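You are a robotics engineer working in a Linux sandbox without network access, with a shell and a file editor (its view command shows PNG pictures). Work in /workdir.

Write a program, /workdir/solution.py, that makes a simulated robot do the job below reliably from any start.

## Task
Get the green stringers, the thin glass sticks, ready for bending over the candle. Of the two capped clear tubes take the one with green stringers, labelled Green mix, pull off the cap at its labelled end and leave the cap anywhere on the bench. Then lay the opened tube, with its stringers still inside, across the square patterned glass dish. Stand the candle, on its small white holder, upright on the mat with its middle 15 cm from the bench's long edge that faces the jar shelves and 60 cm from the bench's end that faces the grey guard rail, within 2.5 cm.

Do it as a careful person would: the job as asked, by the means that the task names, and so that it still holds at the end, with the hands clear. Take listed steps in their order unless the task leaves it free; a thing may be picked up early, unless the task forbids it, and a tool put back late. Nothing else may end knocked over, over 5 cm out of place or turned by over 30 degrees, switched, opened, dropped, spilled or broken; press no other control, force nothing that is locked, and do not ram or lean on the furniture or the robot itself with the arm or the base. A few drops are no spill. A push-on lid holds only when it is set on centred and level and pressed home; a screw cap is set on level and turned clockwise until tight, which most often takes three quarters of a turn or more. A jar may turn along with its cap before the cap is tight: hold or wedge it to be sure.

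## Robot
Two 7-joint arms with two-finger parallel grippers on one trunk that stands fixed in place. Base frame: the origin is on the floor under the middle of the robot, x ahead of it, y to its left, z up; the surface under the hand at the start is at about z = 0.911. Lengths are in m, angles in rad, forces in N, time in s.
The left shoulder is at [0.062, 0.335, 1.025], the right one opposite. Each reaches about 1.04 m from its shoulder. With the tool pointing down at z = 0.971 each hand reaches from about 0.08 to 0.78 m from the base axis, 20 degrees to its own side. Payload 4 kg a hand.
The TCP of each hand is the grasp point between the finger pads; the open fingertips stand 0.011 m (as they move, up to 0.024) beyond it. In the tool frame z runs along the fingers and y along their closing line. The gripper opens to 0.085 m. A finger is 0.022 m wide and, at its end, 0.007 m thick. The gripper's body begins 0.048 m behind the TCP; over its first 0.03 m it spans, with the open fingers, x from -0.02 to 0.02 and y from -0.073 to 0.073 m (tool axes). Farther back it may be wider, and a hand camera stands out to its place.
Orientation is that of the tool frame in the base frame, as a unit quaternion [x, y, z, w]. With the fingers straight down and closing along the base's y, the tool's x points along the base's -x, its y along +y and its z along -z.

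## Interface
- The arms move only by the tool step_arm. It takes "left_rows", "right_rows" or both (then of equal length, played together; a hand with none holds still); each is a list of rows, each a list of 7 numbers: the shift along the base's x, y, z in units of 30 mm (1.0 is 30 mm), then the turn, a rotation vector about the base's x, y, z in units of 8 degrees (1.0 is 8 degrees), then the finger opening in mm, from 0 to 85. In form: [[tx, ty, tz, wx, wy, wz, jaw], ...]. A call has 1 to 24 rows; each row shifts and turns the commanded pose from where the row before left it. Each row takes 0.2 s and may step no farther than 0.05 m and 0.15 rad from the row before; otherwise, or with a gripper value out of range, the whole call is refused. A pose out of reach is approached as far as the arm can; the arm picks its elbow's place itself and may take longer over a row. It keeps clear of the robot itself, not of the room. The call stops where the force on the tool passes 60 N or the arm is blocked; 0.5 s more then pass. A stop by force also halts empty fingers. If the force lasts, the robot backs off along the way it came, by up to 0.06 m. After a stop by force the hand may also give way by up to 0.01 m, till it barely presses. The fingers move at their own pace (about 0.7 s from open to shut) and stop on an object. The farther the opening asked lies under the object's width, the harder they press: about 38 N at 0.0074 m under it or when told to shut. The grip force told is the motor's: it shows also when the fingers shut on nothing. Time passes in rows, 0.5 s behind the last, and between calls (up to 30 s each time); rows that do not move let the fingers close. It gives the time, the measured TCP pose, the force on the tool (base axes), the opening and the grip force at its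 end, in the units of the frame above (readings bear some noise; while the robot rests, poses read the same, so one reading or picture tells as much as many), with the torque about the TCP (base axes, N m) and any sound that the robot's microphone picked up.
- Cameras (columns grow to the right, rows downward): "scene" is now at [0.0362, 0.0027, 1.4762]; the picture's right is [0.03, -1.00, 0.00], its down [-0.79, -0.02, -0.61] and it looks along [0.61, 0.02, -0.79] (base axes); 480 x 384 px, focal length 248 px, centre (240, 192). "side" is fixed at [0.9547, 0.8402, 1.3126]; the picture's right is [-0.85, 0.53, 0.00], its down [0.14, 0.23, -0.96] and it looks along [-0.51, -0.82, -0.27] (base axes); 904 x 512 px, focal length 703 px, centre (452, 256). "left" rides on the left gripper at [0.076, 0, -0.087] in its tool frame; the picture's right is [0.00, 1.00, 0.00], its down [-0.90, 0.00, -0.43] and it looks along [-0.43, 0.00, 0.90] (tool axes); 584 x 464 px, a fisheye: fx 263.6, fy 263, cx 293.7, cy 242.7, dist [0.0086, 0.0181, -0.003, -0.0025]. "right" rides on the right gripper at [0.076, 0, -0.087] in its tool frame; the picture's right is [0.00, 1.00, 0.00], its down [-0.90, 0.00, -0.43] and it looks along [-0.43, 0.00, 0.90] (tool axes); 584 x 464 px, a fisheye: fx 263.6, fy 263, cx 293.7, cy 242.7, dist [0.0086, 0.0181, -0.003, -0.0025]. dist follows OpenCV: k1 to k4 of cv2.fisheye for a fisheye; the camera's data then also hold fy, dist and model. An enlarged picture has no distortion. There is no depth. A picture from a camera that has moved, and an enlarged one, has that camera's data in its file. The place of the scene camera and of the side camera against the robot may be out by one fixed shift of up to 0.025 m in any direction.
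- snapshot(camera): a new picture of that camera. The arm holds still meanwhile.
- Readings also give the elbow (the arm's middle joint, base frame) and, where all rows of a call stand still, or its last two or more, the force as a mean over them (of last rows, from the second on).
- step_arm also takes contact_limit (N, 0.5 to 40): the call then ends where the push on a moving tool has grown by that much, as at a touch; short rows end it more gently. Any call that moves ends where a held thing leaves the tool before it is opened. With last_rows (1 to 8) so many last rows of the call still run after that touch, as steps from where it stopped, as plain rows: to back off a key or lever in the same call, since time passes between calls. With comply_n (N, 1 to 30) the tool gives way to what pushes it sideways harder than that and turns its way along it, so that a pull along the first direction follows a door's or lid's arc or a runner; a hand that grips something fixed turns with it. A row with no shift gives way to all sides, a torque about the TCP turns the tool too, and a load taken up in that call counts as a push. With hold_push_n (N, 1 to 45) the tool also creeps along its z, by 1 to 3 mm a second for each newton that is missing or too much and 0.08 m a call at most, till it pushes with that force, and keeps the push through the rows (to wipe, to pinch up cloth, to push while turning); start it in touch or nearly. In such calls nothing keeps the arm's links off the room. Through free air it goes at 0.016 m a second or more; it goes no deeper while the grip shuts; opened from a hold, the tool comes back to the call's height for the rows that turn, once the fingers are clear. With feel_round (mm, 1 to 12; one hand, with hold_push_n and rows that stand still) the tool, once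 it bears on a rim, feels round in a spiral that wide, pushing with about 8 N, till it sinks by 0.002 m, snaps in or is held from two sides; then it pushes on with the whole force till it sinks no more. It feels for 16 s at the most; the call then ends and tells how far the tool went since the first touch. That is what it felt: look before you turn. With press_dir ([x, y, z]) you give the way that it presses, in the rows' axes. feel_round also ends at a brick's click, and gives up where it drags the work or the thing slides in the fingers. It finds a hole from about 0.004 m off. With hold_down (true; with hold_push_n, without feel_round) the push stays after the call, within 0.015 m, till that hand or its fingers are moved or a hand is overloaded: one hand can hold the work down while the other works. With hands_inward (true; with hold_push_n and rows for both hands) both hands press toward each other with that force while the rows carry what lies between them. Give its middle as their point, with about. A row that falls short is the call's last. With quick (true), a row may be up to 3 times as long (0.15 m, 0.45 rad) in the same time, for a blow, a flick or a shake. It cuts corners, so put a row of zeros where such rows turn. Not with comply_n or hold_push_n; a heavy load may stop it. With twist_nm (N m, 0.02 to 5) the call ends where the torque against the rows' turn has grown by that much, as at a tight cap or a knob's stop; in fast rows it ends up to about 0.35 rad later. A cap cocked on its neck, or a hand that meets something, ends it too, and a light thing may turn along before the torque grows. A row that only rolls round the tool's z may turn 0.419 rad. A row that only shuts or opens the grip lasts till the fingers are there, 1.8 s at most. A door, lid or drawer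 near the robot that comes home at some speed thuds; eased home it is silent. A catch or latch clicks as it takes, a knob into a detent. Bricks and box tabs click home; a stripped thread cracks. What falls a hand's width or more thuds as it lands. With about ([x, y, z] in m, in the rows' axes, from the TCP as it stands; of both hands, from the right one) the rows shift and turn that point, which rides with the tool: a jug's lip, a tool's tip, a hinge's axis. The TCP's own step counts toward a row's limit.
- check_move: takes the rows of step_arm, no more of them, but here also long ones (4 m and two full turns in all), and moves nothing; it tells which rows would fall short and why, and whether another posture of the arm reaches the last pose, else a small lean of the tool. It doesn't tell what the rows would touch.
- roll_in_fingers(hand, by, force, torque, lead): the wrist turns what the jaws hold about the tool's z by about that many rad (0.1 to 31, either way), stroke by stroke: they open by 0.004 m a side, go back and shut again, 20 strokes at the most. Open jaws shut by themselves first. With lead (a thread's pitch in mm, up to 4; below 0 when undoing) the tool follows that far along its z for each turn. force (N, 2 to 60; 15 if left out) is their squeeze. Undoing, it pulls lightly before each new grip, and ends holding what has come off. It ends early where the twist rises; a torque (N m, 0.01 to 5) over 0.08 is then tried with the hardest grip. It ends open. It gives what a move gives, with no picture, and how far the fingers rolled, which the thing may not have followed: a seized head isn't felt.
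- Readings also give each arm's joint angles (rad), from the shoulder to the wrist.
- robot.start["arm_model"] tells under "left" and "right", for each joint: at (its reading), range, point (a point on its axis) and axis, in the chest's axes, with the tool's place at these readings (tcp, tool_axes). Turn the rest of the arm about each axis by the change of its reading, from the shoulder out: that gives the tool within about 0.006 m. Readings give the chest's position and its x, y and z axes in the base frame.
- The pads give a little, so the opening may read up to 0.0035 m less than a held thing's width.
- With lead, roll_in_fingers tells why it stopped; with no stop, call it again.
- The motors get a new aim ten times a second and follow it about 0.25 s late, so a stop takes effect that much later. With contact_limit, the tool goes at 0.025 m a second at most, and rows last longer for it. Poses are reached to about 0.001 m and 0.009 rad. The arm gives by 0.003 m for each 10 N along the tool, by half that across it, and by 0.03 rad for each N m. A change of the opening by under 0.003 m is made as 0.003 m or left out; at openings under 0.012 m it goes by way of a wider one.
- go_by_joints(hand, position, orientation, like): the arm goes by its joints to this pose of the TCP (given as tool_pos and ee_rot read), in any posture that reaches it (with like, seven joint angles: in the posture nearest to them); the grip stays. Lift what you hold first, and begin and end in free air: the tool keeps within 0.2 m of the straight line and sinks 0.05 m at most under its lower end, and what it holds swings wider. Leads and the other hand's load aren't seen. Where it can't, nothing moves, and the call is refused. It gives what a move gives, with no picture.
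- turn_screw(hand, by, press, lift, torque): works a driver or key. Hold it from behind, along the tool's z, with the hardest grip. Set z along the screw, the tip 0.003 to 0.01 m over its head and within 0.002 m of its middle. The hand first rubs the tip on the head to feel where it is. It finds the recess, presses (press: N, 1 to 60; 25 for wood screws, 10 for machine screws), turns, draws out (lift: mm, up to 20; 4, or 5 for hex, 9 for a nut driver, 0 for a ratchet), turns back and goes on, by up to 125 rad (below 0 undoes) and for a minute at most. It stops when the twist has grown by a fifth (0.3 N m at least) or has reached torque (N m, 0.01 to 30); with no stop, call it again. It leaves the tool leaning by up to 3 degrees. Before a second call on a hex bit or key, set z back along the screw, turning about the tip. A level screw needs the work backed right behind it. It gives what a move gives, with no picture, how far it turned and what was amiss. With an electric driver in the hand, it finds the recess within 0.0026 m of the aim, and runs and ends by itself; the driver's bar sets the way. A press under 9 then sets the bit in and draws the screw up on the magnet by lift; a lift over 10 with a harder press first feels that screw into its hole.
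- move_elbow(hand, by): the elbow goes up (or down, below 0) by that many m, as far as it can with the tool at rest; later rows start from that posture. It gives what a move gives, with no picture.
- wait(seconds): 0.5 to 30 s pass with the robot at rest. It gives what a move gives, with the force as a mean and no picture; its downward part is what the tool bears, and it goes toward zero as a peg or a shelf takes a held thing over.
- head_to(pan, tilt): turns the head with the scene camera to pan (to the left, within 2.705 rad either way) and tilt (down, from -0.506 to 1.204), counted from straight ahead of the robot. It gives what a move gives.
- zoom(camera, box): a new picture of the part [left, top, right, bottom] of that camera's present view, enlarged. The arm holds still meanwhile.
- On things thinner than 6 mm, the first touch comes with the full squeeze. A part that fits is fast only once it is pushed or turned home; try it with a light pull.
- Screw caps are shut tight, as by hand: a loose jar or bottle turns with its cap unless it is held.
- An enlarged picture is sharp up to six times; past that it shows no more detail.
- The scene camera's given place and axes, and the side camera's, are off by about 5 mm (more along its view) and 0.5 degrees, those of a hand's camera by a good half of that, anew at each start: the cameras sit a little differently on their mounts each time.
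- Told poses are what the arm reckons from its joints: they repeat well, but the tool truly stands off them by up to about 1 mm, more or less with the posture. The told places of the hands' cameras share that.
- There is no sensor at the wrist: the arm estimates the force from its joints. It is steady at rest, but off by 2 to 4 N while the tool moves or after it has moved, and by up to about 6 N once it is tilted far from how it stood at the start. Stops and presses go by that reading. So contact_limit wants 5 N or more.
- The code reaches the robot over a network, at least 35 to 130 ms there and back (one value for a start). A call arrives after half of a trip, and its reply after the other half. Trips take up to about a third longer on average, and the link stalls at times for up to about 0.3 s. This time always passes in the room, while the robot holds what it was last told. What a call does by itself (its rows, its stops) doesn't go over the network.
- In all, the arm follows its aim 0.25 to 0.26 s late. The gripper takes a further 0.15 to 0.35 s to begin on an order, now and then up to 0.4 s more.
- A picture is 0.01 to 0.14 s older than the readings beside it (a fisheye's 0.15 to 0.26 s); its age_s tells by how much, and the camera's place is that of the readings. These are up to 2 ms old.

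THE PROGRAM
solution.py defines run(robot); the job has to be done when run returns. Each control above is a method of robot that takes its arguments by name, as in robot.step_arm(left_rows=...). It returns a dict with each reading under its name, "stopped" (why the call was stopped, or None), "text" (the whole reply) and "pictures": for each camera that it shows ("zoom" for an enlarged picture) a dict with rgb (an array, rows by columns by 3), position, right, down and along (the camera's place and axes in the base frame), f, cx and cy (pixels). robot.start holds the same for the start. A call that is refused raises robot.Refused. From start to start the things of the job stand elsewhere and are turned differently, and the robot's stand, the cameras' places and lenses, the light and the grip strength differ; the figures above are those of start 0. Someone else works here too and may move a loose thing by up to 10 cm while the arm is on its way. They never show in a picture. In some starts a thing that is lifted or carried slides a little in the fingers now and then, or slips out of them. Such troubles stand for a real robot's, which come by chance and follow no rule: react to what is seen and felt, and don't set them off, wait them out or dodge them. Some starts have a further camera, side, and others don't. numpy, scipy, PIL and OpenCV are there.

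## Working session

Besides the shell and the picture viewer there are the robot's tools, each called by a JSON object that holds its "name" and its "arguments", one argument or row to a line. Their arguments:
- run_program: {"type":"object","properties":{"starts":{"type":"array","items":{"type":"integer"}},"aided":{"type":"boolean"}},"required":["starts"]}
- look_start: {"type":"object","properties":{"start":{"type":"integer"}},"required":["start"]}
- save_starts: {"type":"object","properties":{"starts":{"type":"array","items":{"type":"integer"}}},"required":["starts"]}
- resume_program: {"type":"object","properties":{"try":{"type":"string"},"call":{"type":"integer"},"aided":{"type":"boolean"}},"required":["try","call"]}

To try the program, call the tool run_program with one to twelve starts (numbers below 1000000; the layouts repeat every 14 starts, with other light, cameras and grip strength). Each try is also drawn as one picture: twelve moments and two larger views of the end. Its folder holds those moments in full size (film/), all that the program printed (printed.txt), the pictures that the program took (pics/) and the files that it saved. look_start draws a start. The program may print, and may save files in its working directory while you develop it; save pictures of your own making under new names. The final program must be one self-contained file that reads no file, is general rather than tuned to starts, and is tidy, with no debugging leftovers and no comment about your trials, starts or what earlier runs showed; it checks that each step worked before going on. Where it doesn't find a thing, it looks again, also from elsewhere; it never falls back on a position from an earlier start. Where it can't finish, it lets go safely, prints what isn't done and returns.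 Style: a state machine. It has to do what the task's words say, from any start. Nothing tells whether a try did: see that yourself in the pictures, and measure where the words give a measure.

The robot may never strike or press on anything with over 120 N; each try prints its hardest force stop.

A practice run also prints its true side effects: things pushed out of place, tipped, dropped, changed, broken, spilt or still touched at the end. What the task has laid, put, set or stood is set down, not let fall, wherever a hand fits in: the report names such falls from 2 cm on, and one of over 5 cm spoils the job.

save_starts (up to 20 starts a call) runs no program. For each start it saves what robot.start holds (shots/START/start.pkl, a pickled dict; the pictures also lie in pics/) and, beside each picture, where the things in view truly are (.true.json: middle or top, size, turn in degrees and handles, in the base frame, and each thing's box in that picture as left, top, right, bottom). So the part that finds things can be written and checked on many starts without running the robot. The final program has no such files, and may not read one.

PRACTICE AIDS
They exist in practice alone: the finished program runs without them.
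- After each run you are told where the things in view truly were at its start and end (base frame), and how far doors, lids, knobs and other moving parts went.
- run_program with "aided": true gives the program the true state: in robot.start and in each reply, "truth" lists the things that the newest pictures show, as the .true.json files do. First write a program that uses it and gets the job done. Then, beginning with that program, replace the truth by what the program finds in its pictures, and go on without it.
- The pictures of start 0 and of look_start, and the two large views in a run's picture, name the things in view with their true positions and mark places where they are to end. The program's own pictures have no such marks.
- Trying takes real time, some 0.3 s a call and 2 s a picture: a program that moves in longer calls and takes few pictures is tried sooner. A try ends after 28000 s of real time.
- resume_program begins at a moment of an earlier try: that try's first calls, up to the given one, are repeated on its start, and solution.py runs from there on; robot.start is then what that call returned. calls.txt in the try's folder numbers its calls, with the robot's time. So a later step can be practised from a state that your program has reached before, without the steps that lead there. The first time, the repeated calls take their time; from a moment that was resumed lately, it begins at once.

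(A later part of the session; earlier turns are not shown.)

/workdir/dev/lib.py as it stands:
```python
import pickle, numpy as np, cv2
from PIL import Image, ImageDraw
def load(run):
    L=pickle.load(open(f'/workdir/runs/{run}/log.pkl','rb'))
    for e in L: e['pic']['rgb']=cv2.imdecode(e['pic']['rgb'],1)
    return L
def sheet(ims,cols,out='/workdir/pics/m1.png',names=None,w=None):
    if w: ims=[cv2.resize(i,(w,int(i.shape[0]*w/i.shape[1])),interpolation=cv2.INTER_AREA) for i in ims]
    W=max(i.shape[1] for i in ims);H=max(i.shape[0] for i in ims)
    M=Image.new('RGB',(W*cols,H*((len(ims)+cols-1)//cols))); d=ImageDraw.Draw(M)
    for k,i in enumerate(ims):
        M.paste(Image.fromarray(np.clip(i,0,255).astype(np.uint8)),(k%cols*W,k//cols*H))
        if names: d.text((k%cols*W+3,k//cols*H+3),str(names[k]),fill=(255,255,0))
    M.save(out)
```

{"name": "run_program", "arguments": {
  "starts": [1,7,3,4,5,6],
  "aided": true
}}

```text
start 1: the program ran to its end; ended at 77 s after 61 calls; force stops 0; side effects: tube was dropped, not set down; stringer tube was let fall 13 cm into its place; picture: runs/010_start1/film.png
truly, at the start (base frame, m): stringer tube middle [0.508, -0.226, 0.921], turned 69.0 degrees; fused glass dish middle [0.477, 0.306, 0.923], turned -79.0 degrees; kiln post middle [0.524, 0.05, 0.92], turned 87.0 degrees; mesh mat top [0.55, 0.01, 0.911], turned 90.0 degrees; stringer tube middle [0.518, -0.258, 0.921], turned 70.0 degrees; stringer bundle middle [0.506, -0.225, 0.92], turned 69.0 degrees; stringer bundle middle [0.516, -0.257, 0.92], turned 70.0 degrees; stringer section middle [0.38, 0.149, 0.912], turned to 0.0 degrees (shut 0.0, open 135.0); stringer section middle [0.375, -0.095, 0.912], turned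 to -0.0 degrees (shut 0.0, open 135.0); stringer section middle [0.382, -0.092, 0.912], turned to 0.0 degrees (shut 0.0, open 135.0); candle middle [0.524, 0.052, 0.968], turned 90.0 degrees; tweezers middle [0.457, -0.064, 0.912], turned -6.0 degrees; tweezers arm middle [0.469, -0.065, 0.916], turned to -0.0 degrees (shut 0.0, open 4.0); tube cap middle [0.671, -0.372, 0.916], turned 90.0 degrees; stringer section middle [0.702, -0.263, 0.914], turned to 0.0 degrees (shut 0.0, open 135.0); stringer section middle [0.71, -0.248, 0.912], turned to 0.0 degrees (shut 0.0, open 135.0)
truly, at the end (base frame, m): stringer tube middle [0.442, -0.148, 0.932], turned 23.0 degrees; fused glass dish middle [0.477, 0.306, 0.923], turned -79.0 degrees; kiln post middle [0.524, 0.05, 0.92], turned 87.0 degrees; mesh mat top [0.55, 0.01, 0.911], turned 90.0 degrees; stringer bundle middle [0.516, -0.258, 0.92], turned 70.0 degrees; stringer tube middle [0.518, -0.258, 0.921], turned 70.0 degrees; candle middle [0.524, 0.052, 0.968], turned 90.0 degrees; stringer section middle [0.574, -0.204, 0.915], turned to -0.0 degrees (shut 0.0, open 135.0); thick glass stringer middle [0.61, -0.221, 0.915], turned 154.0 degrees; stringer section middle [0.596, -0.212, 0.914], turned to -0.0 degrees (shut 0.0, open 135.0); stringer section middle [0.561, -0.195, 0.914], turned to -0.0 degrees (shut 0.0, open 135.0); stringer section middle [0.539, -0.187, 0.915], turned to -0.0 degrees (shut 0.0, open 135.0); tube cap middle [0.671, -0.372, 0.916], turned 90.0 degrees; stringer section middle [0.631, -0.229, 0.914], turned to -0.0 degrees (shut 0.0, open 135.0); stringer section middle [0.645, -0.238, 0.915], turned to 0.0 degrees (shut 0.0, open 135.0); stringer section middle [0.59, -0.199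, 0.912], turned to -0.0 degrees (shut 0.0, open 135.0)
truly, parts that move: stringer section turns from 0 (shut) to 135 (open) degrees: 0 at the start, 0 to 0 on the way, 0 at the end; stringer section turns from 0 (shut) to 135 (open) degrees: -0 at the start, -0 to -0 on the way, -0 at the end; stringer section turns from 0 (shut) to 135 (open) degrees: 0 at the start, 0 to 0 on the way, 0 at the end; tweezers arm turns from 0 (shut) to 4 (open) degrees: -0 at the start, -0 to -0 on the way, -0 at the end; stringer section turns from 0 (shut) to 135 (open) degrees: 0 at the start, 0 to 0 on the way, 0 at the end; stringer section turns from 0 (shut) to 135 (open) degrees: 0 at the start, 0 to 0 on the way, 0 at the end; stringer section turns from 0 (shut) to 135 (open) degrees: -0 at the start, -0 to -0 on the way, -0 at the end; stringer section turns from 0 (shut) to 135 (open) degrees: -0 at the start, -0 to -0 on the way, -0 at the end
J [ 0.314  0.173  0.028  1.276 -0.026  1.78  -0.295] [-0.01   0.127 -0.01   1.326  0.005  1.772 -0.005]
touch False
shallow 0.0228 [ 0.9  0.8 -0.1  1.   0.3  1.1 -0.7]
None
nudged 0.0228 [ 0.9  0.8 -0.1  1.   0.3  1.  -0.7]
touch False
gripped 0.0159 [ 0.9  0.8 -0.1  1.   0.3  1.  -0.7]
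presented 0.0159 [ 0.5  0.7 -0.6  1.3  0.2  1.   0.5]
cap 0.0195 [-0.9  0.8 -0.2  1.6 -0.6  1.6  2.5]
pull [-6.3, -3.0, -2.3, -6.1, -2.5, -3.7, -4.1, -3.2] (None, -3.2, 0.0195)
SETBACK the right arm was stopped: stopped in row 6 (right hand): the held thing left the tool; the commanded pose is now the measured one
 0.0159 [ 0.5  0.7 -0.6  1.3  0.2  1.   0.5]
 0.0 [-0.2  0.5  0.3  1.5  0.1  1.3  0.8]
clock: 68.5
left_tool_pos: [0.4139, -0.1931, 0.9725]
left_ee_rot: [0.699, -0.694, 0.124, 0.124]
left_wrist_force: [-0.8, 1.7, -2.0]
left_mean force: [-0.85, 1.7, -1.95]
left_moment: [-0.2, -0.13, 0.01

start 7: the program ran to its end; ended at 123 s after 86 calls; force stops 0; side effects: none; picture: runs/010_start7/film.png
truly, at the start (base frame, m): stringer tube middle [0.458, -0.176, 0.921], turned 69.0 degrees; fused glass dish middle [0.443, 0.38, 0.923], turned 165.0 degrees; kiln post middle [0.474, 0.1, 0.92], turned 87.0 degrees; mesh mat top [0.5, 0.06, 0.911], turned 90.0 degrees; candle middle [0.474, 0.102, 0.968], turned 90.0 degrees; stringer section middle [0.384, -0.087, 0.914], turned to -0.0 degrees (shut 0.0, open 135.0); stringer section middle [0.415, -0.107, 0.914], turned to -0.0 degrees (shut 0.0, open 135.0); stringer section middle [0.419, -0.104, 0.914], turned to -0.0 degrees (shut 0.0, open 135.0); stringer section middle [0.397, -0.08, 0.912], turned to -0.0 degrees (shut 0.0, open 135.0); stringer section middle [0.361, -0.062, 0.912], turned to -0.0 degrees (shut 0.0, open 135.0); stringer section middle [0.368, -0.059, 0.912], turned to 0.0 degrees (shut 0.0, open 135.0); stringer section middle [0.405, -0.076, 0.912], turned to -0.0 degrees (shut 0.0, open 135.0); stringer section middle [0.441, -0.111, 0.914], turned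 to 0.0 degrees (shut 0.0, open 135.0); stringer section middle [0.325, -0.045, 0.912], turned to -0.0 degrees (shut 0.0, open 135.0); stringer section middle [0.332, -0.042, 0.912], turned to 0.0 degrees (shut 0.0, open 135.0); stringer section middle [0.343, -0.04, 0.911], turned to -0.0 degrees (shut 0.0, open 135.0)
truly, at the end (base frame, m): stringer tube middle [0.442, 0.381, 0.934], turned 75.0 degrees; fused glass dish middle [0.443, 0.38, 0.923], turned 165.0 degrees; kiln post middle [0.38, 0.071, 0.92], turned 87.0 degrees; mesh mat top [0.5, 0.06, 0.911], turned 90.0 degrees; tube cap middle [0.621, -0.323, 0.916], turned 90.0 degrees; glass tile middle [0.621, 0.201, 0.915], turned 110.0 degrees; stringer section middle [0.588, 0.158, 0.912], turned to -0.0 degrees (shut 0.0, open 135.0); stringer section middle [0.62, 0.153, 0.912], turned to -0.0 degrees (shut 0.0, open 135.0); glass tile middle [0.65, 0.218, 0.915], turned 125.0 degrees; stringer bundle middle [0.466, -0.208, 0.92], turned 70.0 degrees; stringer tube middle [0.467, -0.208, 0.921], turned 70.0 degrees; tube cap middle [0.674, -0.285, 0.921], turned 70.0 degrees; candle middle [0.38, 0.072, 0.968], turned 90.0 degrees; stringer section middle [0.653, 0.148, 0.912], turned to -0.0 degrees (shut 0.0, open 135.0); stringer section middle [0.612, -0.199, 0.915], turned to 0.0 degrees (shut 0.0, open 135.0); stringer section middle [0.626, -0.209, 0.914], turned to 0.0 degrees (shut 0.0, open 135.0)
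truly, parts that move: stringer section turns from 0 (shut) to 135 (open) degrees: -0 at the start, -0 to -0 on the way, -0 at the end; stringer section turns from 0 (shut) to 135 (open) degrees: -0 at the start, -0 to -0 on the way, -0 at the end; stringer section turns from 0 (shut) to 135 (open) degrees: -0 at the start, -0 to -0 on the way, -0 at the end; stringer section turns from 0 (shut) to 135 (open) degrees: -0 at the start, -0 to -0 on the way, -0 at the end; stringer section turns from 0 (shut) to 135 (open) degrees: -0 at the start, -0 to -0 on the way, -0 at the end; stringer section turns from 0 (shut) to 135 (open) degrees: 0 at the start, 0 to 0 on the way, 0 at the end; stringer section turns from 0 (shut) to 135 (open) degrees: -0 at the start, -0 to -0 on the way, -0 at the end; stringer section turns from 0 (shut) to 135 (open) degrees: 0 at the start, 0 to 0 on the way, 0 at the end
J [ 0.244  0.173 -0.052  1.274 -0.019  1.778 -0.298] [ 0.028  0.127  0.035  1.326 -0.003  1.772  0.007]
touch False
shallow 0.0232 [ 0.9  0.7 -0.1  1.3  0.3  0.9 -0.8]
None
nudged 0.0237 [ 0.9  0.7 -0.1  1.3  0.3  0.9 -0.8]
touch False
gripped 0.0161 [ 0.9  0.7 -0.1  1.3  0.4  0.9 -0.8]
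presented 0.0161 [ 0.6  0.7 -0.6  1.4  0.3  0.9  0.4]
cap 0.0196 [-1.   0.7 -0.1  1.7 -0.5  1.6  2.6]
pull [-6.5, -0.0, -0.4, -0.4, 0.6, 0.5, -2.1, 0.2] (None, 0.2, 0.0196)
touch True
cap down 0.0196 [-0.2  0.6  0.2  1.5  0.2  1.5  0.5]
touch True
laid 0.0161 [-1.   0.2 -0.8  2.1 -0.1  0.6  0.5]
candle 0.0173 [-0.   0.7 -0.5  2.  -1.6  0.7  2.6]
MOVED kiln post [0.474, 0.1, 0.92] 87.0 [0.38, 0.071, 0.935] 87.0 0
touch True
MOVED kiln post [0.38, 0.071, 0.935] 87.0 [0.38, 0.071, 0.92] 87.0 0

start 3: the program ran to its end; ended at 123 s after 86 calls; force stops 0; side effects: none; picture: runs/010_start3/film.png
truly, at the start (base frame, m): stringer tube middle [0.458, -0.226, 0.921], turned 69.0 degrees; fused glass dish middle [0.372, 0.274, 0.923], turned -17.0 degrees; kiln post middle [0.474, 0.05, 0.92], turned 87.0 degrees; mesh mat top [0.5, 0.01, 0.911], turned 90.0 degrees; candle middle [0.474, 0.052, 0.968], turned 90.0 degrees; stringer tube middle [0.467, -0.258, 0.921], turned 70.0 degrees; stringer bundle middle [0.456, -0.226, 0.92], turned 69.0 degrees; stringer section middle [0.362, 0.144, 0.912], turned to 0.0 degrees (shut 0.0, open 135.0); stringer bundle middle [0.466, -0.258, 0.92], turned 70.0 degrees; stringer section middle [0.394, 0.139, 0.912], turned to -0.0 degrees (shut 0.0, open 135.0); stringer section middle [0.33, 0.149, 0.912], turned to 0.0 degrees (shut 0.0, open 135.0); stringer section middle [0.415, -0.157, 0.914], turned to -0.0 degrees (shut 0.0, open 135.0); stringer section middle [0.441, -0.161, 0.914], turned to 0.0 degrees (shut 0.0, open 135.0); stringer section middle [0.401, -0.147, 0.914], turned to 0.0 degrees (shut 0.0, open 135.0); stringer section middle [0.384, -0.137, 0.914], turned to -0.0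 degrees (shut 0.0, open 135.0); stringer section middle [0.511, -0.195, 0.914], turned to -0.0 degrees (shut 0.0, open 135.0)
truly, at the end (base frame, m): stringer tube middle [0.373, 0.274, 0.934], turned 73.0 degrees; fused glass dish middle [0.372, 0.274, 0.923], turned -17.0 degrees; kiln post middle [0.38, 0.02, 0.92], turned 87.0 degrees; mesh mat top [0.5, 0.01, 0.911], turned 90.0 degrees; stringer bundle middle [0.466, -0.258, 0.92], turned 70.0 degrees; tube cap middle [0.621, -0.373, 0.916], turned 90.0 degrees; stringer tube middle [0.467, -0.258, 0.921], turned 70.0 degrees; stringer section middle [0.595, -0.238, 0.915], turned to 0.0 degrees (shut 0.0, open 135.0); thick glass stringer middle [0.559, -0.221, 0.915], turned 154.0 degrees; glass tile middle [0.621, 0.151, 0.915], turned 110.0 degrees; stringer section middle [0.581, -0.229, 0.914], turned to -0.0 degrees (shut 0.0, open 135.0); stringer section middle [0.546, -0.212, 0.914], turned to -0.0 degrees (shut 0.0, open 135.0); thick glass stringer middle [0.616, -0.246, 0.914], turned 154.0 degrees; stringer section middle [0.63, -0.255, 0.915], turned to 0.0 degrees (shut 0.0, open 135.0); stringer section middle [0.524, -0.204, 0.915], turned to -0.0 degrees (shut 0.0, open 135.0); stringer section middle [0.576, -0.217, 0.912], turned to -0.0 degrees (shut 0.0, open 135.0)
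truly, parts that move: stringer section turns from 0 (shut) to 135 (open) degrees: 0 at the start, 0 to 0 on the way, 0 at the end; stringer section turns from 0 (shut) to 135 (open) degrees: -0 at the start, -0 to -0 on the way, -0 at the end; stringer section turns from 0 (shut) to 135 (open) degrees: 0 at the start, 0 to 0 on the way, 0 at the end; stringer section turns from 0 (shut) to 135 (open) degrees: -0 at the start, -0 to -0 on the way, -0 at the end; stringer section turns from 0 (shut) to 135 (open) degrees: 0 at the start, 0 to 0 on the way, 0 at the end; stringer section turns from 0 (shut) to 135 (open) degrees: 0 at the start, 0 to 0 on the way, 0 at the end; stringer section turns from 0 (shut) to 135 (open) degrees: -0 at the start, -0 to -0 on the way, -0 at the end; stringer section turns from 0 (shut) to 135 (open) degrees: -0 at the start, -0 to -0 on the way, -0 at the end
J [ 0.279  0.171 -0.01   1.276 -0.024  1.778 -0.293] [-0.051  0.136 -0.052  1.318  0.002  1.778 -0.003]
touch False
shallow 0.0229 [ 1.   0.8 -0.1  1.1  0.3  1.  -0.8]
None
nudged 0.0229 [ 1.   0.8 -0.1  1.1  0.3  1.  -0.8]
touch False
gripped 0.016 [ 1.   0.8 -0.1  1.1  0.3  1.  -0.8]
presented 0.016 [ 0.6  0.7 -0.6  1.4  0.3  0.9  0.4]
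cap 0.0196 [-1.   0.7 -0.1  1.7 -0.5  1.6  2.6]
pull [-8.0, -12.9, -3.0, -3.5, -3.3, -3.6, -3.4, -3.0] (None, -3.0, 0.0196)
touch True
cap down 0.0196 [-0.2  0.6  0.2  1.5  0.2  1.5  0.5]
touch True
laid 0.016 [-1.1 -0.1 -1.1  2.3 -0.4  0.6  0.7]
candle 0.0173 [-0.1  0.7 -0.5  2.  -1.5  0.7  2.6]
MOVED kiln post [0.474, 0.05, 0.92] 87.0 [0.38, 0.02, 0.935] 87.0 0
touch True
MOVED kiln post [0.38, 0.02, 0.935] 87.0 [0.38, 0.02, 0.92] 87.0 0

start 4: the program ran to its end; ended at 123 s after 86 calls; force stops 0; side effects: none; picture: runs/010_start4/film.png
truly, at the start (base frame, m): stringer tube middle [0.508, -0.226, 0.921], turned 69.0 degrees; fused glass dish middle [0.423, 0.284, 0.923], turned -90.0 degrees; kiln post middle [0.524, 0.05, 0.92], turned 87.0 degrees; mesh mat top [0.55, 0.01, 0.911], turned 90.0 degrees; tweezers middle [0.457, -0.064, 0.912], turned -6.0 degrees; candle middle [0.524, 0.052, 0.968], turned 90.0 degrees; tweezers arm middle [0.469, -0.065, 0.916], turned to -0.0 degrees (shut 0.0, open 4.0); stringer bundle middle [0.506, -0.225, 0.92], turned 69.0 degrees; stringer tube middle [0.518, -0.258, 0.921], turned 70.0 degrees; stringer bundle middle [0.516, -0.257, 0.92], turned 70.0 degrees; thick glass stringer middle [0.61, -0.221, 0.915], turned 154.0 degrees; stringer section middle [0.626, -0.217, 0.912], turned to -0.0 degrees (shut 0.0, open 135.0); stringer section middle [0.637, -0.213, 0.912], turned to -0.0 degrees (shut 0.0, open 135.0); stringer section middle [0.645, -0.238, 0.915], turned to 0.0 degrees (shut 0.0, open 135.0); glass tile middle [0.671, 0.151, 0.915], turned 110.0 degrees; stringer section middle [0.661, -0.234, 0.912], turned to -0.0 degrees (shut 0.0, open 135.0)
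truly, at the end (base frame, m): stringer tube middle [0.424, 0.284, 0.934], turned 90.0 degrees; fused glass dish middle [0.423, 0.284, 0.923], turned -90.0 degrees; kiln post middle [0.43, 0.02, 0.92], turned 87.0 degrees; mesh mat top [0.55, 0.01, 0.911], turned 90.0 degrees; stringer bundle middle [0.516, -0.257, 0.92], turned 70.0 degrees; stringer tube middle [0.518, -0.258, 0.921], turned 70.0 degrees; stringer bundle middle [0.424, 0.284, 0.933], turned 90.0 degrees; stringer section middle [0.606, -0.224, 0.914], turned to -0.0 degrees (shut 0.0, open 135.0); stringer section middle [0.574, -0.204, 0.915], turned to -0.0 degrees (shut 0.0, open 135.0); thick glass stringer middle [0.61, -0.221, 0.915], turned 154.0 degrees; stringer section middle [0.596, -0.212, 0.914], turned to -0.0 degrees (shut 0.0, open 135.0); stringer section middle [0.606, 0.114, 0.912], turned to -0.0 degrees (shut 0.0, open 135.0); stringer section middle [0.561, -0.195, 0.914], turned to -0.0 degrees (shut 0.0, open 135.0); stringer section middle [0.539, -0.187, 0.915], turned to -0.0 degrees (shut 0.0, open 135.0); tube cap middle [0.671, -0.372, 0.916], turned 90.0 degrees; stringer section middle [0.631, -0.229, 0.914], turned to -0.0 degrees (shut 0.0, open 135.0)
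truly, parts that move: tweezers arm turns from 0 (shut) to 4 (open) degrees: -0 at the start, -0 to -0 on the way, -0 at the end; stringer section turns from 0 (shut) to 135 (open) degrees: -0 at the start, -0 to -0 on the way, -0 at the end; stringer section turns from 0 (shut) to 135 (open) degrees: -0 at the start, -0 to -0 on the way, -0 at the end; stringer section turns from 0 (shut) to 135 (open) degrees: 0 at the start, 0 to 0 on the way, 0 at the end; stringer section turns from 0 (shut) to 135 (open) degrees: -0 at the start, -0 to -0 on the way, -0 at the end; stringer section turns from 0 (shut) to 135 (open) degrees: -0 at the start, -0 to -0 on the way, -0 at the end; stringer section turns from 0 (shut) to 135 (open) degrees: -0 at the start, -0 to -0 on the way, -0 at the end; stringer section turns from 0 (shut) to 135 (open) degrees: -0 at the start, -0 to -0 on the way, -0 at the end
J [ 0.29   0.168  0.007  1.281 -0.028  1.775 -0.291] [ 0.03   0.131  0.044  1.326 -0.005  1.777  0.009]
touch False
shallow 0.0236 [ 1.   0.8 -0.1  0.9  0.3  1.1 -0.7]
None
nudged 0.0236 [ 0.9  0.8 -0.1  1.   0.3  1.1 -0.7]
touch False
gripped 0.0161 [ 0.9  0.8 -0.1  1.   0.3  1.  -0.7]
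presented 0.0161 [ 0.6  0.7 -0.6  1.3  0.2  1.   0.5]
cap 0.0196 [-0.9  0.8 -0.2  1.6 -0.6  1.6  2.6]
pull [-2.7, -8.8, -11.6, 1.3, 0.5, 0.8, 0.8, -0.3] (None, -0.3, 0.0196)
touch True
cap down 0.0196 [-0.1  0.7  0.3  1.3  0.1  1.6  0.6]
touch True
laid 0.0161 [-0.5  0.1 -0.7  2.2  0.2  0.5 -0.4]
candle 0.0173 [-0.1  0.8 -0.4  1.8 -1.4  0.8  2.4]
MOVED kiln post [0.523, 0.05, 0.92] 87.0 [0.429, 0.02, 0.935] 87.0 0
touch True
MOVED kiln post [0.429, 0.02, 0.935] 87.0 [0.43, 0.02, 0.92] 87.0 0

start 5: the program ran to its end; ended at 126 s after 86 calls; force stops 0; side effects: none; picture: runs/010_start5/film.png
truly, at the start (base frame, m): stringer tube middle [0.458, -0.226, 0.921], turned 69.0 degrees; fused glass dish middle [0.478, 0.27, 0.923], turned 1.0 degrees; kiln post middle [0.474, 0.05, 0.92], turned 87.0 degrees; mesh mat top [0.5, 0.01, 0.911], turned 90.0 degrees; stringer tube middle [0.468, -0.258, 0.921], turned 70.0 degrees; stringer section middle [0.362, 0.144, 0.912], turned to 0.0 degrees (shut 0.0, open 135.0); stringer section middle [0.33, 0.149, 0.912], turned to 0.0 degrees (shut 0.0, open 135.0); stringer bundle middle [0.456, -0.225, 0.92], turned 69.0 degrees; candle middle [0.474, 0.052, 0.968], turned 90.0 degrees; stringer bundle middle [0.466, -0.258, 0.92], turned 70.0 degrees; stringer section middle [0.401, -0.147, 0.914], turned to 0.0 degrees (shut 0.0, open 135.0); stringer section middle [0.384, -0.137, 0.914], turned to -0.0 degrees (shut 0.0, open 135.0); stringer section middle [0.325, -0.095, 0.912], turned to -0.0 degrees (shut 0.0, open 135.0); stringer section middle [0.332, -0.092, 0.912], turned to 0.0 degrees (shut 0.0, open 135.0); tweezers arm middle [0.419, -0.065, 0.916], turned to -0.0 degrees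 (shut 0.0, open 4.0); tweezers middle [0.407, -0.064, 0.912], turned -6.0 degrees
truly, at the end (base frame, m): stringer tube middle [0.478, 0.272, 0.934], turned 91.0 degrees; fused glass dish middle [0.478, 0.27, 0.923], turned 1.0 degrees; kiln post middle [0.379, 0.02, 0.92], turned 87.0 degrees; mesh mat top [0.5, 0.01, 0.911], turned 90.0 degrees; stringer bundle middle [0.476, 0.272, 0.933], turned 91.0 degrees; stringer bundle middle [0.466, -0.258, 0.92], turned 70.0 degrees; stringer tube middle [0.468, -0.258, 0.921], turned 70.0 degrees; tube cap middle [0.621, -0.372, 0.916], turned 90.0 degrees; stringer section middle [0.595, -0.238, 0.915], turned to 0.0 degrees (shut 0.0, open 135.0); thick glass stringer middle [0.56, -0.221, 0.915], turned 154.0 degrees; stringer section middle [0.581, -0.229, 0.914], turned to -0.0 degrees (shut 0.0, open 135.0); glass tile middle [0.621, 0.151, 0.915], turned 110.0 degrees; stringer section middle [0.546, -0.212, 0.914], turned to -0.0 degrees (shut 0.0, open 135.0); thick glass stringer middle [0.617, -0.246, 0.914], turned 154.0 degrees; stringer section middle [0.63, -0.255, 0.915], turned to 0.0 degrees (shut 0.0, open 135.0); stringer section middle [0.524, -0.204, 0.915], turned to -0.0 degrees (shut 0.0, open 135.0)
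truly, parts that move: stringer section turns from 0 (shut) to 135 (open) degrees: 0 at the start, 0 to 0 on the way, 0 at the end; stringer section turns from 0 (shut) to 135 (open) degrees: 0 at the start, 0 to 0 on the way, 0 at the end; stringer section turns from 0 (shut) to 135 (open) degrees: 0 at the start, 0 to 0 on the way, 0 at the end; stringer section turns from 0 (shut) to 135 (open) degrees: -0 at the start, -0 to -0 on the way, -0 at the end; stringer section turns from 0 (shut) to 135 (open) degrees: -0 at the start, -0 to -0 on the way, -0 at the end; stringer section turns from 0 (shut) to 135 (open) degrees: 0 at the start, 0 to 0 on the way, 0 at the end; tweezers arm turns from 0 (shut) to 4 (open) degrees: -0 at the start, -0 to -0 on the way, -0 at the end; stringer section turns from 0 (shut) to 135 (open) degrees: -0 at the start, -0 to -0 on the way, -0 at the end
J [ 0.241  0.169 -0.058  1.279 -0.017  1.775 -0.305] [-0.037  0.131 -0.035  1.321  0.003  1.777  0.   ]
touch False
shallow 0.0236 [ 1.   0.8 -0.1  1.1  0.3  1.  -0.8]
None
nudged 0.0236 [ 1.   0.7 -0.1  1.1  0.3  1.  -0.8]
touch False
gripped 0.016 [ 1.   0.8 -0.1  1.1  0.3  1.  -0.8]
presented 0.016 [ 0.6  0.6 -0.6  1.4  0.3  0.9  0.4]
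cap 0.0196 [-1.   0.7 -0.1  1.7 -0.5  1.6  2.6]
pull [-1.6, 0.7, 1.5, 0.9, 0.7, 1.8, 0.7, 1.1] (None, 1.1, 0.0196)
touch True
cap down 0.0196 [-0.2  0.6  0.2  1.5  0.2  1.5  0.5]
touch True
laid 0.016 [-0.5  0.2 -0.8  2.1  0.5  0.6 -0.7]
candle 0.0173 [-0.1  0.7 -0.5  2.  -1.5  0.7  2.6]
MOVED kiln post [0.472, 0.05, 0.92] 87.0 [0.379, 0.019, 0.935] 87.0 0
touch True
MOVED kiln post [0.379, 0.019, 0.935] 87.0 [0.379, 0.02, 0.92] 87.0 0

start 6: the program ran to its end; ended at 123 s after 86 calls; force stops 0; side effects: none; picture: runs/010_start6/film.png
truly, at the start (base frame, m): stringer tube middle [0.458, -0.226, 0.921], turned 69.0 degrees; fused glass dish middle [0.437, 0.309, 0.923], turned 1.0 degrees; kiln post middle [0.474, 0.05, 0.92], turned 87.0 degrees; mesh mat top [0.5, 0.01, 0.911], turned 90.0 degrees; candle middle [0.474, 0.052, 0.968], turned 90.0 degrees; stringer section middle [0.441, -0.161, 0.914], turned to 0.0 degrees (shut 0.0, open 135.0); tweezers middle [0.407, -0.064, 0.912], turned -6.0 degrees; stringer bundle middle [0.456, -0.225, 0.92], turned 69.0 degrees; tweezers arm middle [0.419, -0.065, 0.916], turned to -0.0 degrees (shut 0.0, open 4.0); stringer tube middle [0.468, -0.258, 0.921], turned 70.0 degrees; stringer bundle middle [0.466, -0.258, 0.92], turned 70.0 degrees; stringer section middle [0.511, -0.195, 0.914], turned to -0.0 degrees (shut 0.0, open 135.0); stringer section middle [0.54, -0.199, 0.912], turned to -0.0 degrees (shut 0.0, open 135.0); glass stringer middle [0.523, 0.119, 0.912], turned -9.0 degrees; stringer section middle [0.546, -0.212, 0.914], turned to -0.0 degrees (shut 0.0, open 135.0); stringer section middle [0.551, -0.196, 0.912], turned to -0.0 degrees (shut 0.0, open 135.0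)
truly, at the end (base frame, m): stringer tube middle [0.436, 0.311, 0.934], turned 92.0 degrees; fused glass dish middle [0.437, 0.309, 0.923], turned 1.0 degrees; kiln post middle [0.381, 0.02, 0.92], turned 87.0 degrees; mesh mat top [0.5, 0.01, 0.911], turned 90.0 degrees; stringer bundle middle [0.466, -0.258, 0.92], turned 70.0 degrees; stringer bundle middle [0.436, 0.311, 0.933], turned 92.0 degrees; tube cap middle [0.621, -0.372, 0.916], turned 90.0 degrees; stringer tube middle [0.468, -0.258, 0.921], turned 70.0 degrees; glass stringer middle [0.523, 0.119, 0.912], turned -9.0 degrees; stringer section middle [0.595, -0.238, 0.915], turned to 0.0 degrees (shut 0.0, open 135.0); thick glass stringer middle [0.56, -0.221, 0.915], turned 154.0 degrees; stringer section middle [0.581, -0.229, 0.914], turned to -0.0 degrees (shut 0.0, open 135.0); glass tile middle [0.621, 0.151, 0.915], turned 110.0 degrees; stringer section middle [0.556, 0.114, 0.912], turned to -0.0 degrees (shut 0.0, open 135.0); stringer section middle [0.546, -0.212, 0.914], turned to -0.0 degrees (shut 0.0, open 135.0); thick glass stringer middle [0.617, -0.246, 0.914], turned 154.0 degrees
truly, parts that move: stringer section turns from 0 (shut) to 135 (open) degrees: 0 at the start, 0 to 0 on the way, 0 at the end; tweezers arm turns from 0 (shut) to 4 (open) degrees: -0 at the start, -0 to -0 on the way, -0 at the end; stringer section turns from 0 (shut) to 135 (open) degrees: -0 at the start, -0 to -0 on the way, -0 at the end; stringer section turns from 0 (shut) to 135 (open) degrees: -0 at the start, -0 to -0 on the way, -0 at the end; stringer section turns from 0 (shut) to 135 (open) degrees: -0 at the start, -0 to -0 on the way, -0 at the end; stringer section turns from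 0 (shut) to 135 (open) degrees: -0 at the start, -0 to -0 on the way, -0 at the end; stringer section turns from 0 (shut) to 135 (open) degrees: -0 at the start, -0 to -0 on the way, -0 at the end; stringer section turns from 0 (shut) to 135 (open) degrees: -0 at the start, -0 to -0 on the way, -0 at the end
J [ 0.284  0.168  0.002  1.279 -0.03   1.777 -0.288] [ 0.017  0.129  0.028  1.326 -0.003  1.773  0.01 ]
touch False
shallow 0.0235 [ 1.   0.8 -0.1  1.1  0.3  1.  -0.8]
None
nudged 0.0235 [ 1.   0.7 -0.1  1.1  0.3  1.  -0.8]
touch False
gripped 0.016 [ 1.   0.8 -0.1  1.2  0.3  1.  -0.8]
presented 0.016 [ 0.6  0.6 -0.6  1.4  0.3  0.9  0.4]
cap 0.0195 [-1.   0.7 -0.1  1.7 -0.5  1.6  2.6]
pull [-4.9, -10.0, -1.2, -1.9, -0.5, -1.7, -2.0, -0.5] (None, -0.5, 0.0195)
touch True
cap down 0.0195 [-0.2  0.6  0.2  1.5  0.2  1.5  0.5]
touch True
laid 0.016 [-0.9  0.1 -1.   2.2  0.3  0.5 -0.4]
candle 0.0173 [-0.1  0.7 -0.5  2.  -1.5  0.7  2.6]
MOVED kiln post [0.474, 0.05, 0.92] 87.0 [0.38, 0.019, 0.936] 87.0 0
touch True
MOVED kiln post [0.38, 0.019, 0.936] 87.0 [0.381, 0.02, 0.92] 87.0 0
```

```bash
cd /workdir && tail -25 runs/010_start1/calls.txt | cut -c1-220; python3 - <<'E'
import sys; sys.path.insert(0,'dev')
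from lib import *
L=load('010_start1')
for i,e in enumerate(L):
    print(i,e['tag'],e['side'],np.round(e['pos'],3),e['width'],[(t['centre'],t['yaw'],t['tilt']) for t in e['truth'] if t['name']=='tube cap'])
S=[L[i] for i in (15,16,18,19,21,23)]
sheet([e['pic']['rgb'] for e in S],3,names=[e['tag'] for e in S])
E
```

```text
37 50.4 s step_arm
38 51.4 s step_arm
39 52.4 s step_arm
40 53.5 s step_arm
41 54.5 s step_arm
42 55.5 s step_arm
43 56.5 s step_arm
44 57.5 s step_arm
45 58.5 s step_arm
46 58.5 s snapshot
47 58.7 s snapshot
48 59.7 s step_arm
49 65.1 s step_arm
50 66.7 s step_arm
51 66.8 s snapshot
52 66.9 s snapshot
53 68.5 s wait
54 69.9 s step_arm
55 70.0 s snapshot
56 71.6 s step_arm
57 71.7 s snapshot
58 74.9 s step_arm
59 76.7 s step_arm
60 76.8 s snapshot
61 77.0 s snapshot
0 survey left [0.4   0.22  1.169] 0.0852 []
1 survey right [ 0.4  -0.33  1.17] 0.0852 []
2 fingers left [0.4   0.22  1.169] 0.0852 []
3 fingers right [ 0.4  -0.33  1.17] 0.0852 []
4 survey left [0.53  0.22  1.169] 0.0852 []
5 survey right [ 0.53  -0.331  1.171] 0.0852 [([0.671, -0.372, 0.916], 90.0, 0)]
6 tube_side left [ 0.531 -0.149  1.058] 0.0852 []
7 tube_top left [ 0.503 -0.224  1.037] 0.0852 []
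8 tube_low left [ 0.503 -0.224  0.968] 0.0228 []
9 tube_held left [ 0.506 -0.215  0.938] 0.0159 []
10 tube_held left [ 0.505 -0.215  0.972] 0.0159 []
11 tube_held left [ 0.414 -0.193  0.972] 0.0159 []
12 cap_side right [ 0.474 -0.464  1.048] 0.0399 [([0.414, -0.419, 0.954], 0.0, 90)]
13 cap_near right [ 0.413 -0.462  0.973] 0.0399 [([0.414, -0.419, 0.954], 0.0, 90)]
14 tube_held left [ 0.414 -0.193  0.972] 0.0159 [([0.414, -0.419, 0.954], 0.0, 90)]
15 cap_at right [ 0.413 -0.438  0.963] 0.0399 [([0.415, -0.419, 0.954], 0.0, 90)]
16 cap_off right [ 0.414 -0.479  0.962] 0.0195 [([0.414, -0.459, 0.954], 0.0, 90)]
17 tube_held left [ 0.414 -0.193  0.972] 0.0159 [([0.414, -0.459, 0.954], 0.0, 90)]
18 lost left [ 0.414 -0.193  0.972] 0.0159 [([0.491, -0.476, 0.915], -52.0, 180)]
19 lost right [ 0.447 -0.513  0.975] 0.0 [([0.491, -0.476, 0.915], -52.0, 180)]
20 lost left [ 0.414 -0.193  1.092] 0.0159 [([0.491, -0.476, 0.915], -52.0, 180)]
21 lost right [ 0.447 -0.513  1.096] 0.0 [([0.491, -0.476, 0.915], -52.0, 180)]
22 survey_end left [0.529 0.221 1.17 ] 0.0852 [([0.671, -0.372, 0.916], 90.0, 0)]
23 survey_end right [ 0.529 -0.33   1.17 ] 0.0852 [([0.671, -0.372, 0.916], 90.0, 0)]
```

View /workdir/pics/m1.png

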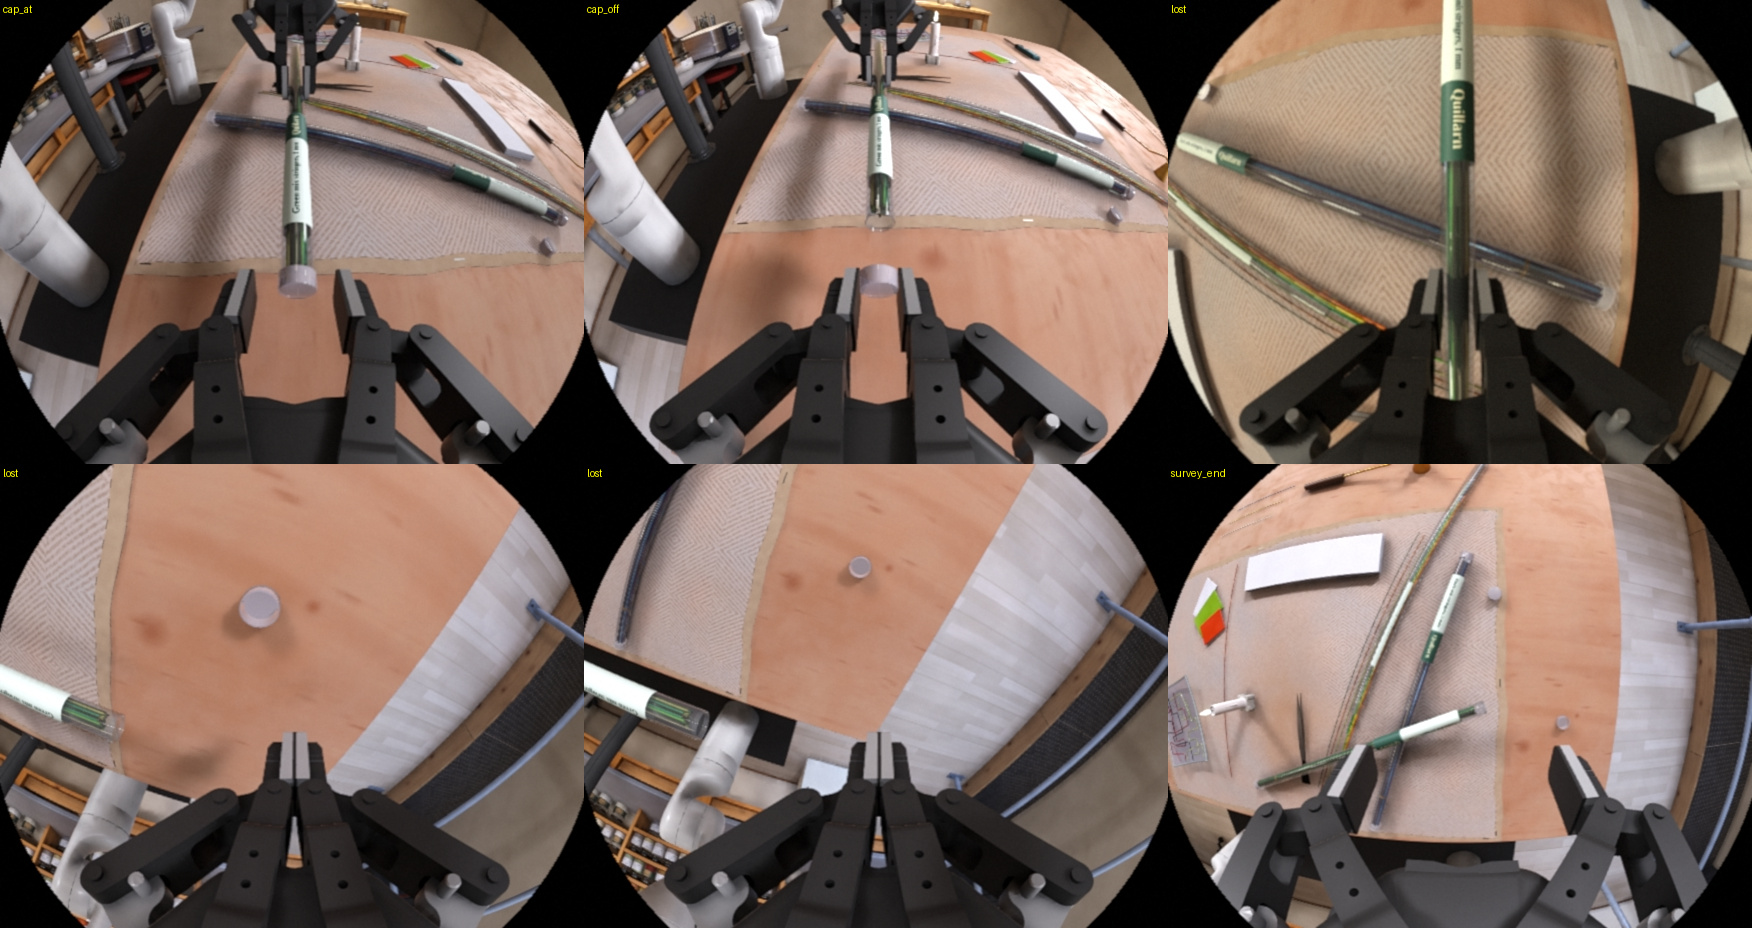

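```bash
cd /workdir && cat > dev/m1.py <<'E'
import sys; sys.path.insert(0,'dev')
from lib import *
from scipy.spatial.transform import Rotation
def proj(p,P):
    A=np.array([p['right'],p['down'],p['along']]); c=(P-p['position'])@A.T
    r=np.hypot(c[...,0],c[...,1])+1e-12
    if 'dist' in p:
        t=np.arctan2(r,c[...,2]); k=p['dist']; g=t*(1+k[0]*t**2+k[1]*t**4+k[2]*t**6+k[3]*t**8)/r
    else: g=1/c[...,2]
    return p['cx']+p['f']*g*c[...,0],p['cy']+p.get('fy',p['f'])*g*c[...,1]
def samp(p,P):
    u,v=proj(p,P); return cv2.remap(p['rgb'],u.astype('f4'),v.astype('f4'),cv2.INTER_LINEAR)
if __name__=='__main__':
    ims=[]
    for run in ['009_start2']+[f'010_start{i}' for i in (1,3,4,5,6,7)]:
        L=load(run)
        T=[t for e in L[:8] for t in e['truth'] if t['name']=='stringer tube' and abs(t['yaw']-69)<0.5][0]
        c=np.array(T['centre']); a=np.radians(-21); d=np.array([np.cos(a),np.sin(a),0]); n=np.array([-d[1],d[0],0])
        s,t=np.meshgrid(np.arange(-0.25,0.25,0.0004),np.arange(0.02,-0.02,-0.0004))
        P=c+s[...,None]*d+t[...,None]*n+np.sqrt(np.clip(0.009**2-t**2,0,1))[...,None]*np.array([0,0,1])
        for i in (5,7):
            im=samp(L[i]['pic'],P)
            for m in np.arange(-0.25,0.25,0.01): im[:4 if round(m*100)%5 else 12,int(round((m+0.25)/0.0004))]=255
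            ims.append(im)
            g=im[40:60].astype(float).mean(0); f=np.log(g[:,1]+8)-np.log(g[:,0]+8)
            g=np.log(np.concatenate([im[32:38],im[62:68]]).astype(float).mean(0)+8); dg=np.gradient(cv2.GaussianBlur(g.mean(1)[None],(0,0),2)[0]); df=np.gradient(cv2.GaussianBlur((g[:,1]-g[:,0])[None],(0,0),2)[0])
            S=s[0]
            def pk(x,lo,hi): m=(S>lo)&(S<hi); return round(S[m][np.argmax(x[m])]*1000,1)
            print(run,i,pk(df,0.05,0.1),pk(dg,0.1,0.14),pk(-dg,0.17,0.21))
    sheet(ims,1)
E
python3 dev/m1.py
```

```text
009_start2 5 65.2 106.8 191.6
009_start2 7 64.4 106.0 188.4
010_start1 5 64.0 105.6 188.4
010_start1 7 61.2 102.0 183.6
010_start3 5 68.4 108.4 192.0
010_start3 7 64.0 106.0 189.6
010_start4 5 68.4 110.4 196.0
010_start4 7 65.6 108.4 192.8
010_start5 5 66.8 107.2 189.2
010_start5 7 62.8 105.2 189.2
010_start6 5 67.6 109.2 192.8
010_start6 7 62.8 104.0 185.6
010_start7 5 59.6 101.2 186.8
010_start7 7 65.2 108.8 193.6
```

View /workdir/pics/m1.png

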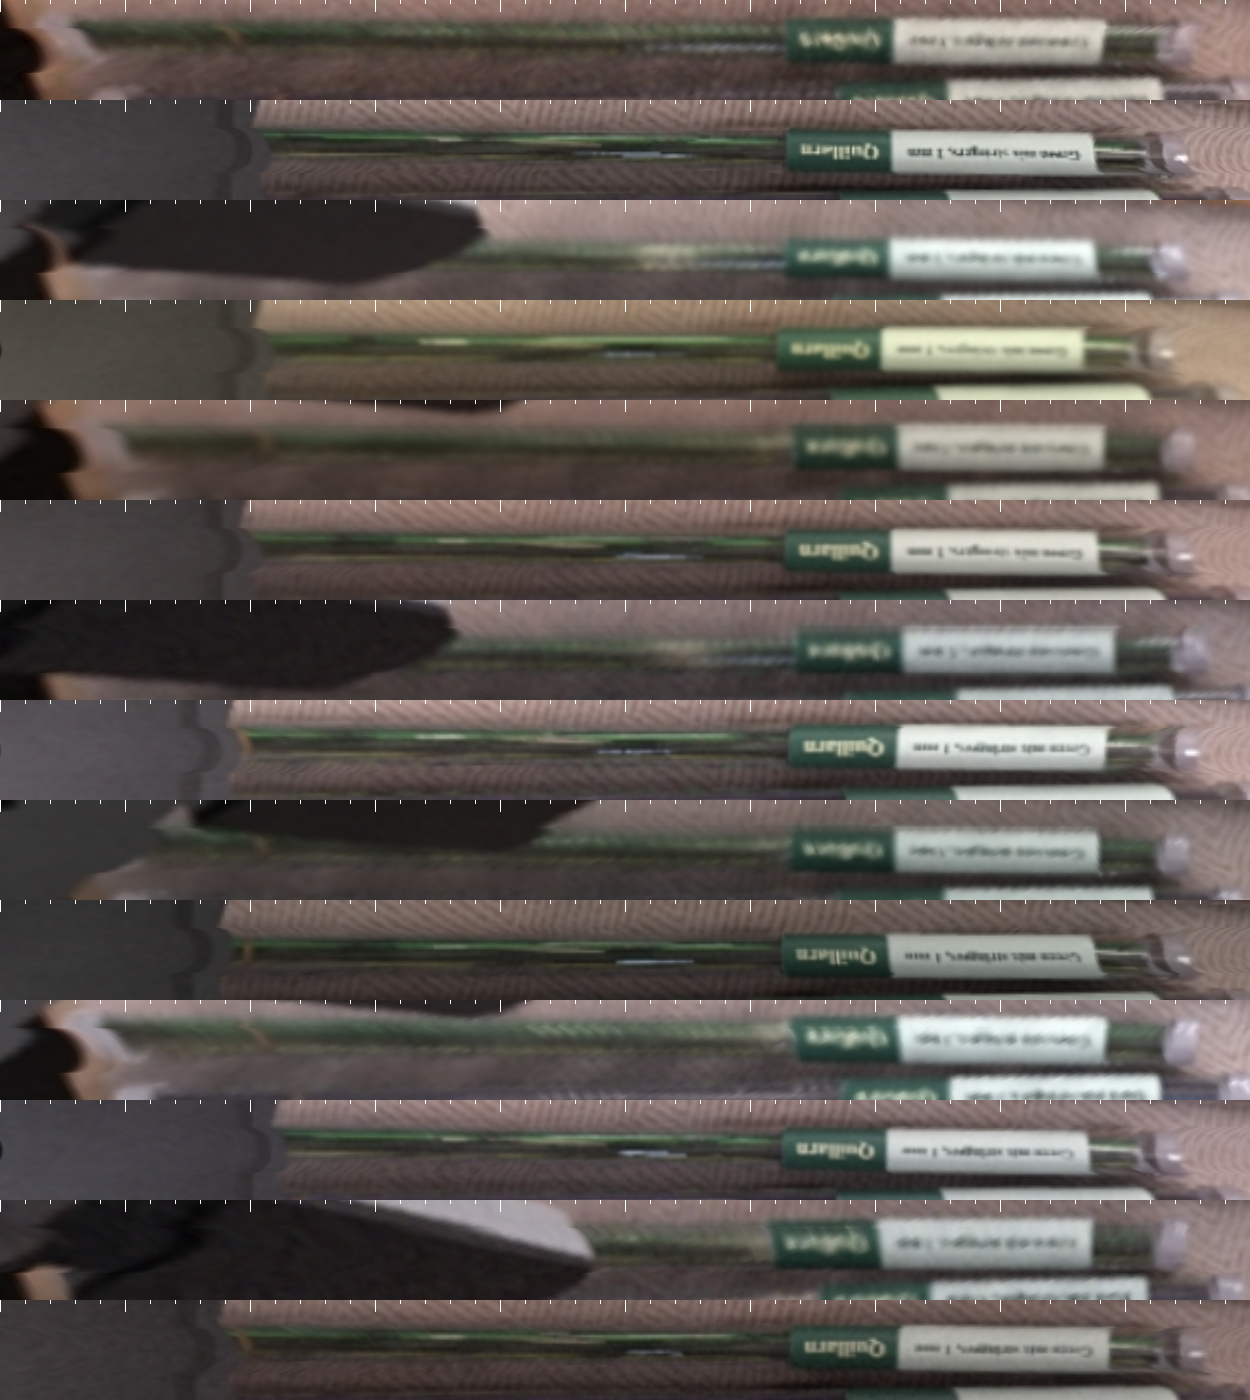

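```bash
cd /workdir && cat > dev/m2.py <<'E'
import sys; sys.path.insert(0,'dev')
from m1 import *
ims=[];acc=[]
for i in range(14):
    s=pickle.load(open(f'shots/{i}/start.pkl','rb'))
    for side in('left','right'):
        p=s['pictures'][side]; R=Rotation.from_quat(s[side+'_ee_rot']); o=np.array(s[side+'_tool_pos'])
        if i<3: print(np.round(R.inv().apply(p['position']-o),4),np.round(R.inv().apply(p['along']),4),p['f'],p['cx'],p['cy'],p['rgb'].shape)
        y,z=np.meshgrid(np.concatenate([np.arange(-0.062,-0.032,0.00025),np.arange(0.032,0.062,0.00025)]),np.arange(0.022,-0.040,-0.00025))
        P=np.stack([0*y+0.011,y,z],-1); im=samp(p,o+P@R.as_matrix().T)
        im=(255*(im/255.)**0.6).astype('u1')
        for yy in(0.0425,0.0495):
            for sg in(1,-1):
                k=np.argmin(abs(y[0]-sg*yy)); im[::4,k]=(255,0,0)
        for zz in(0.011,-0.0265): im[np.argmin(abs(z[:,0]-zz)),::4]=(255,0,0)
        ims.append(im)
sheet(ims,7)
E
python3 dev/m2.py
```

```text
[ 0.0762  0.0005 -0.0877] [-4.313e-01 -4.000e-04  9.022e-01] 263.6 293.7 242.7 (464, 584, 3)
[ 0.0751  0.0008 -0.0866] [-4.315e-01 -3.000e-04  9.021e-01] 263.6 293.7 242.7 (464, 584, 3)
[ 0.077  -0.0008 -0.0879] [-4.307e-01  3.000e-04  9.026e-01] 263.6 293.7 242.7 (464, 584, 3)
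[ 0.078   0.0003 -0.0866] [-4.305e-01  8.000e-04  9.026e-01] 263.6 293.7 242.7 (464, 584, 3)
[ 0.077   0.0003 -0.0877] [-4.294e-01  7.000e-04  9.032e-01] 263.6 293.7 242.7 (464, 584, 3)
[ 0.0763  0.0013 -0.0865] [-0.4293  0.0013  0.9032] 263.6 293.7 242.7 (464, 584, 3)
```

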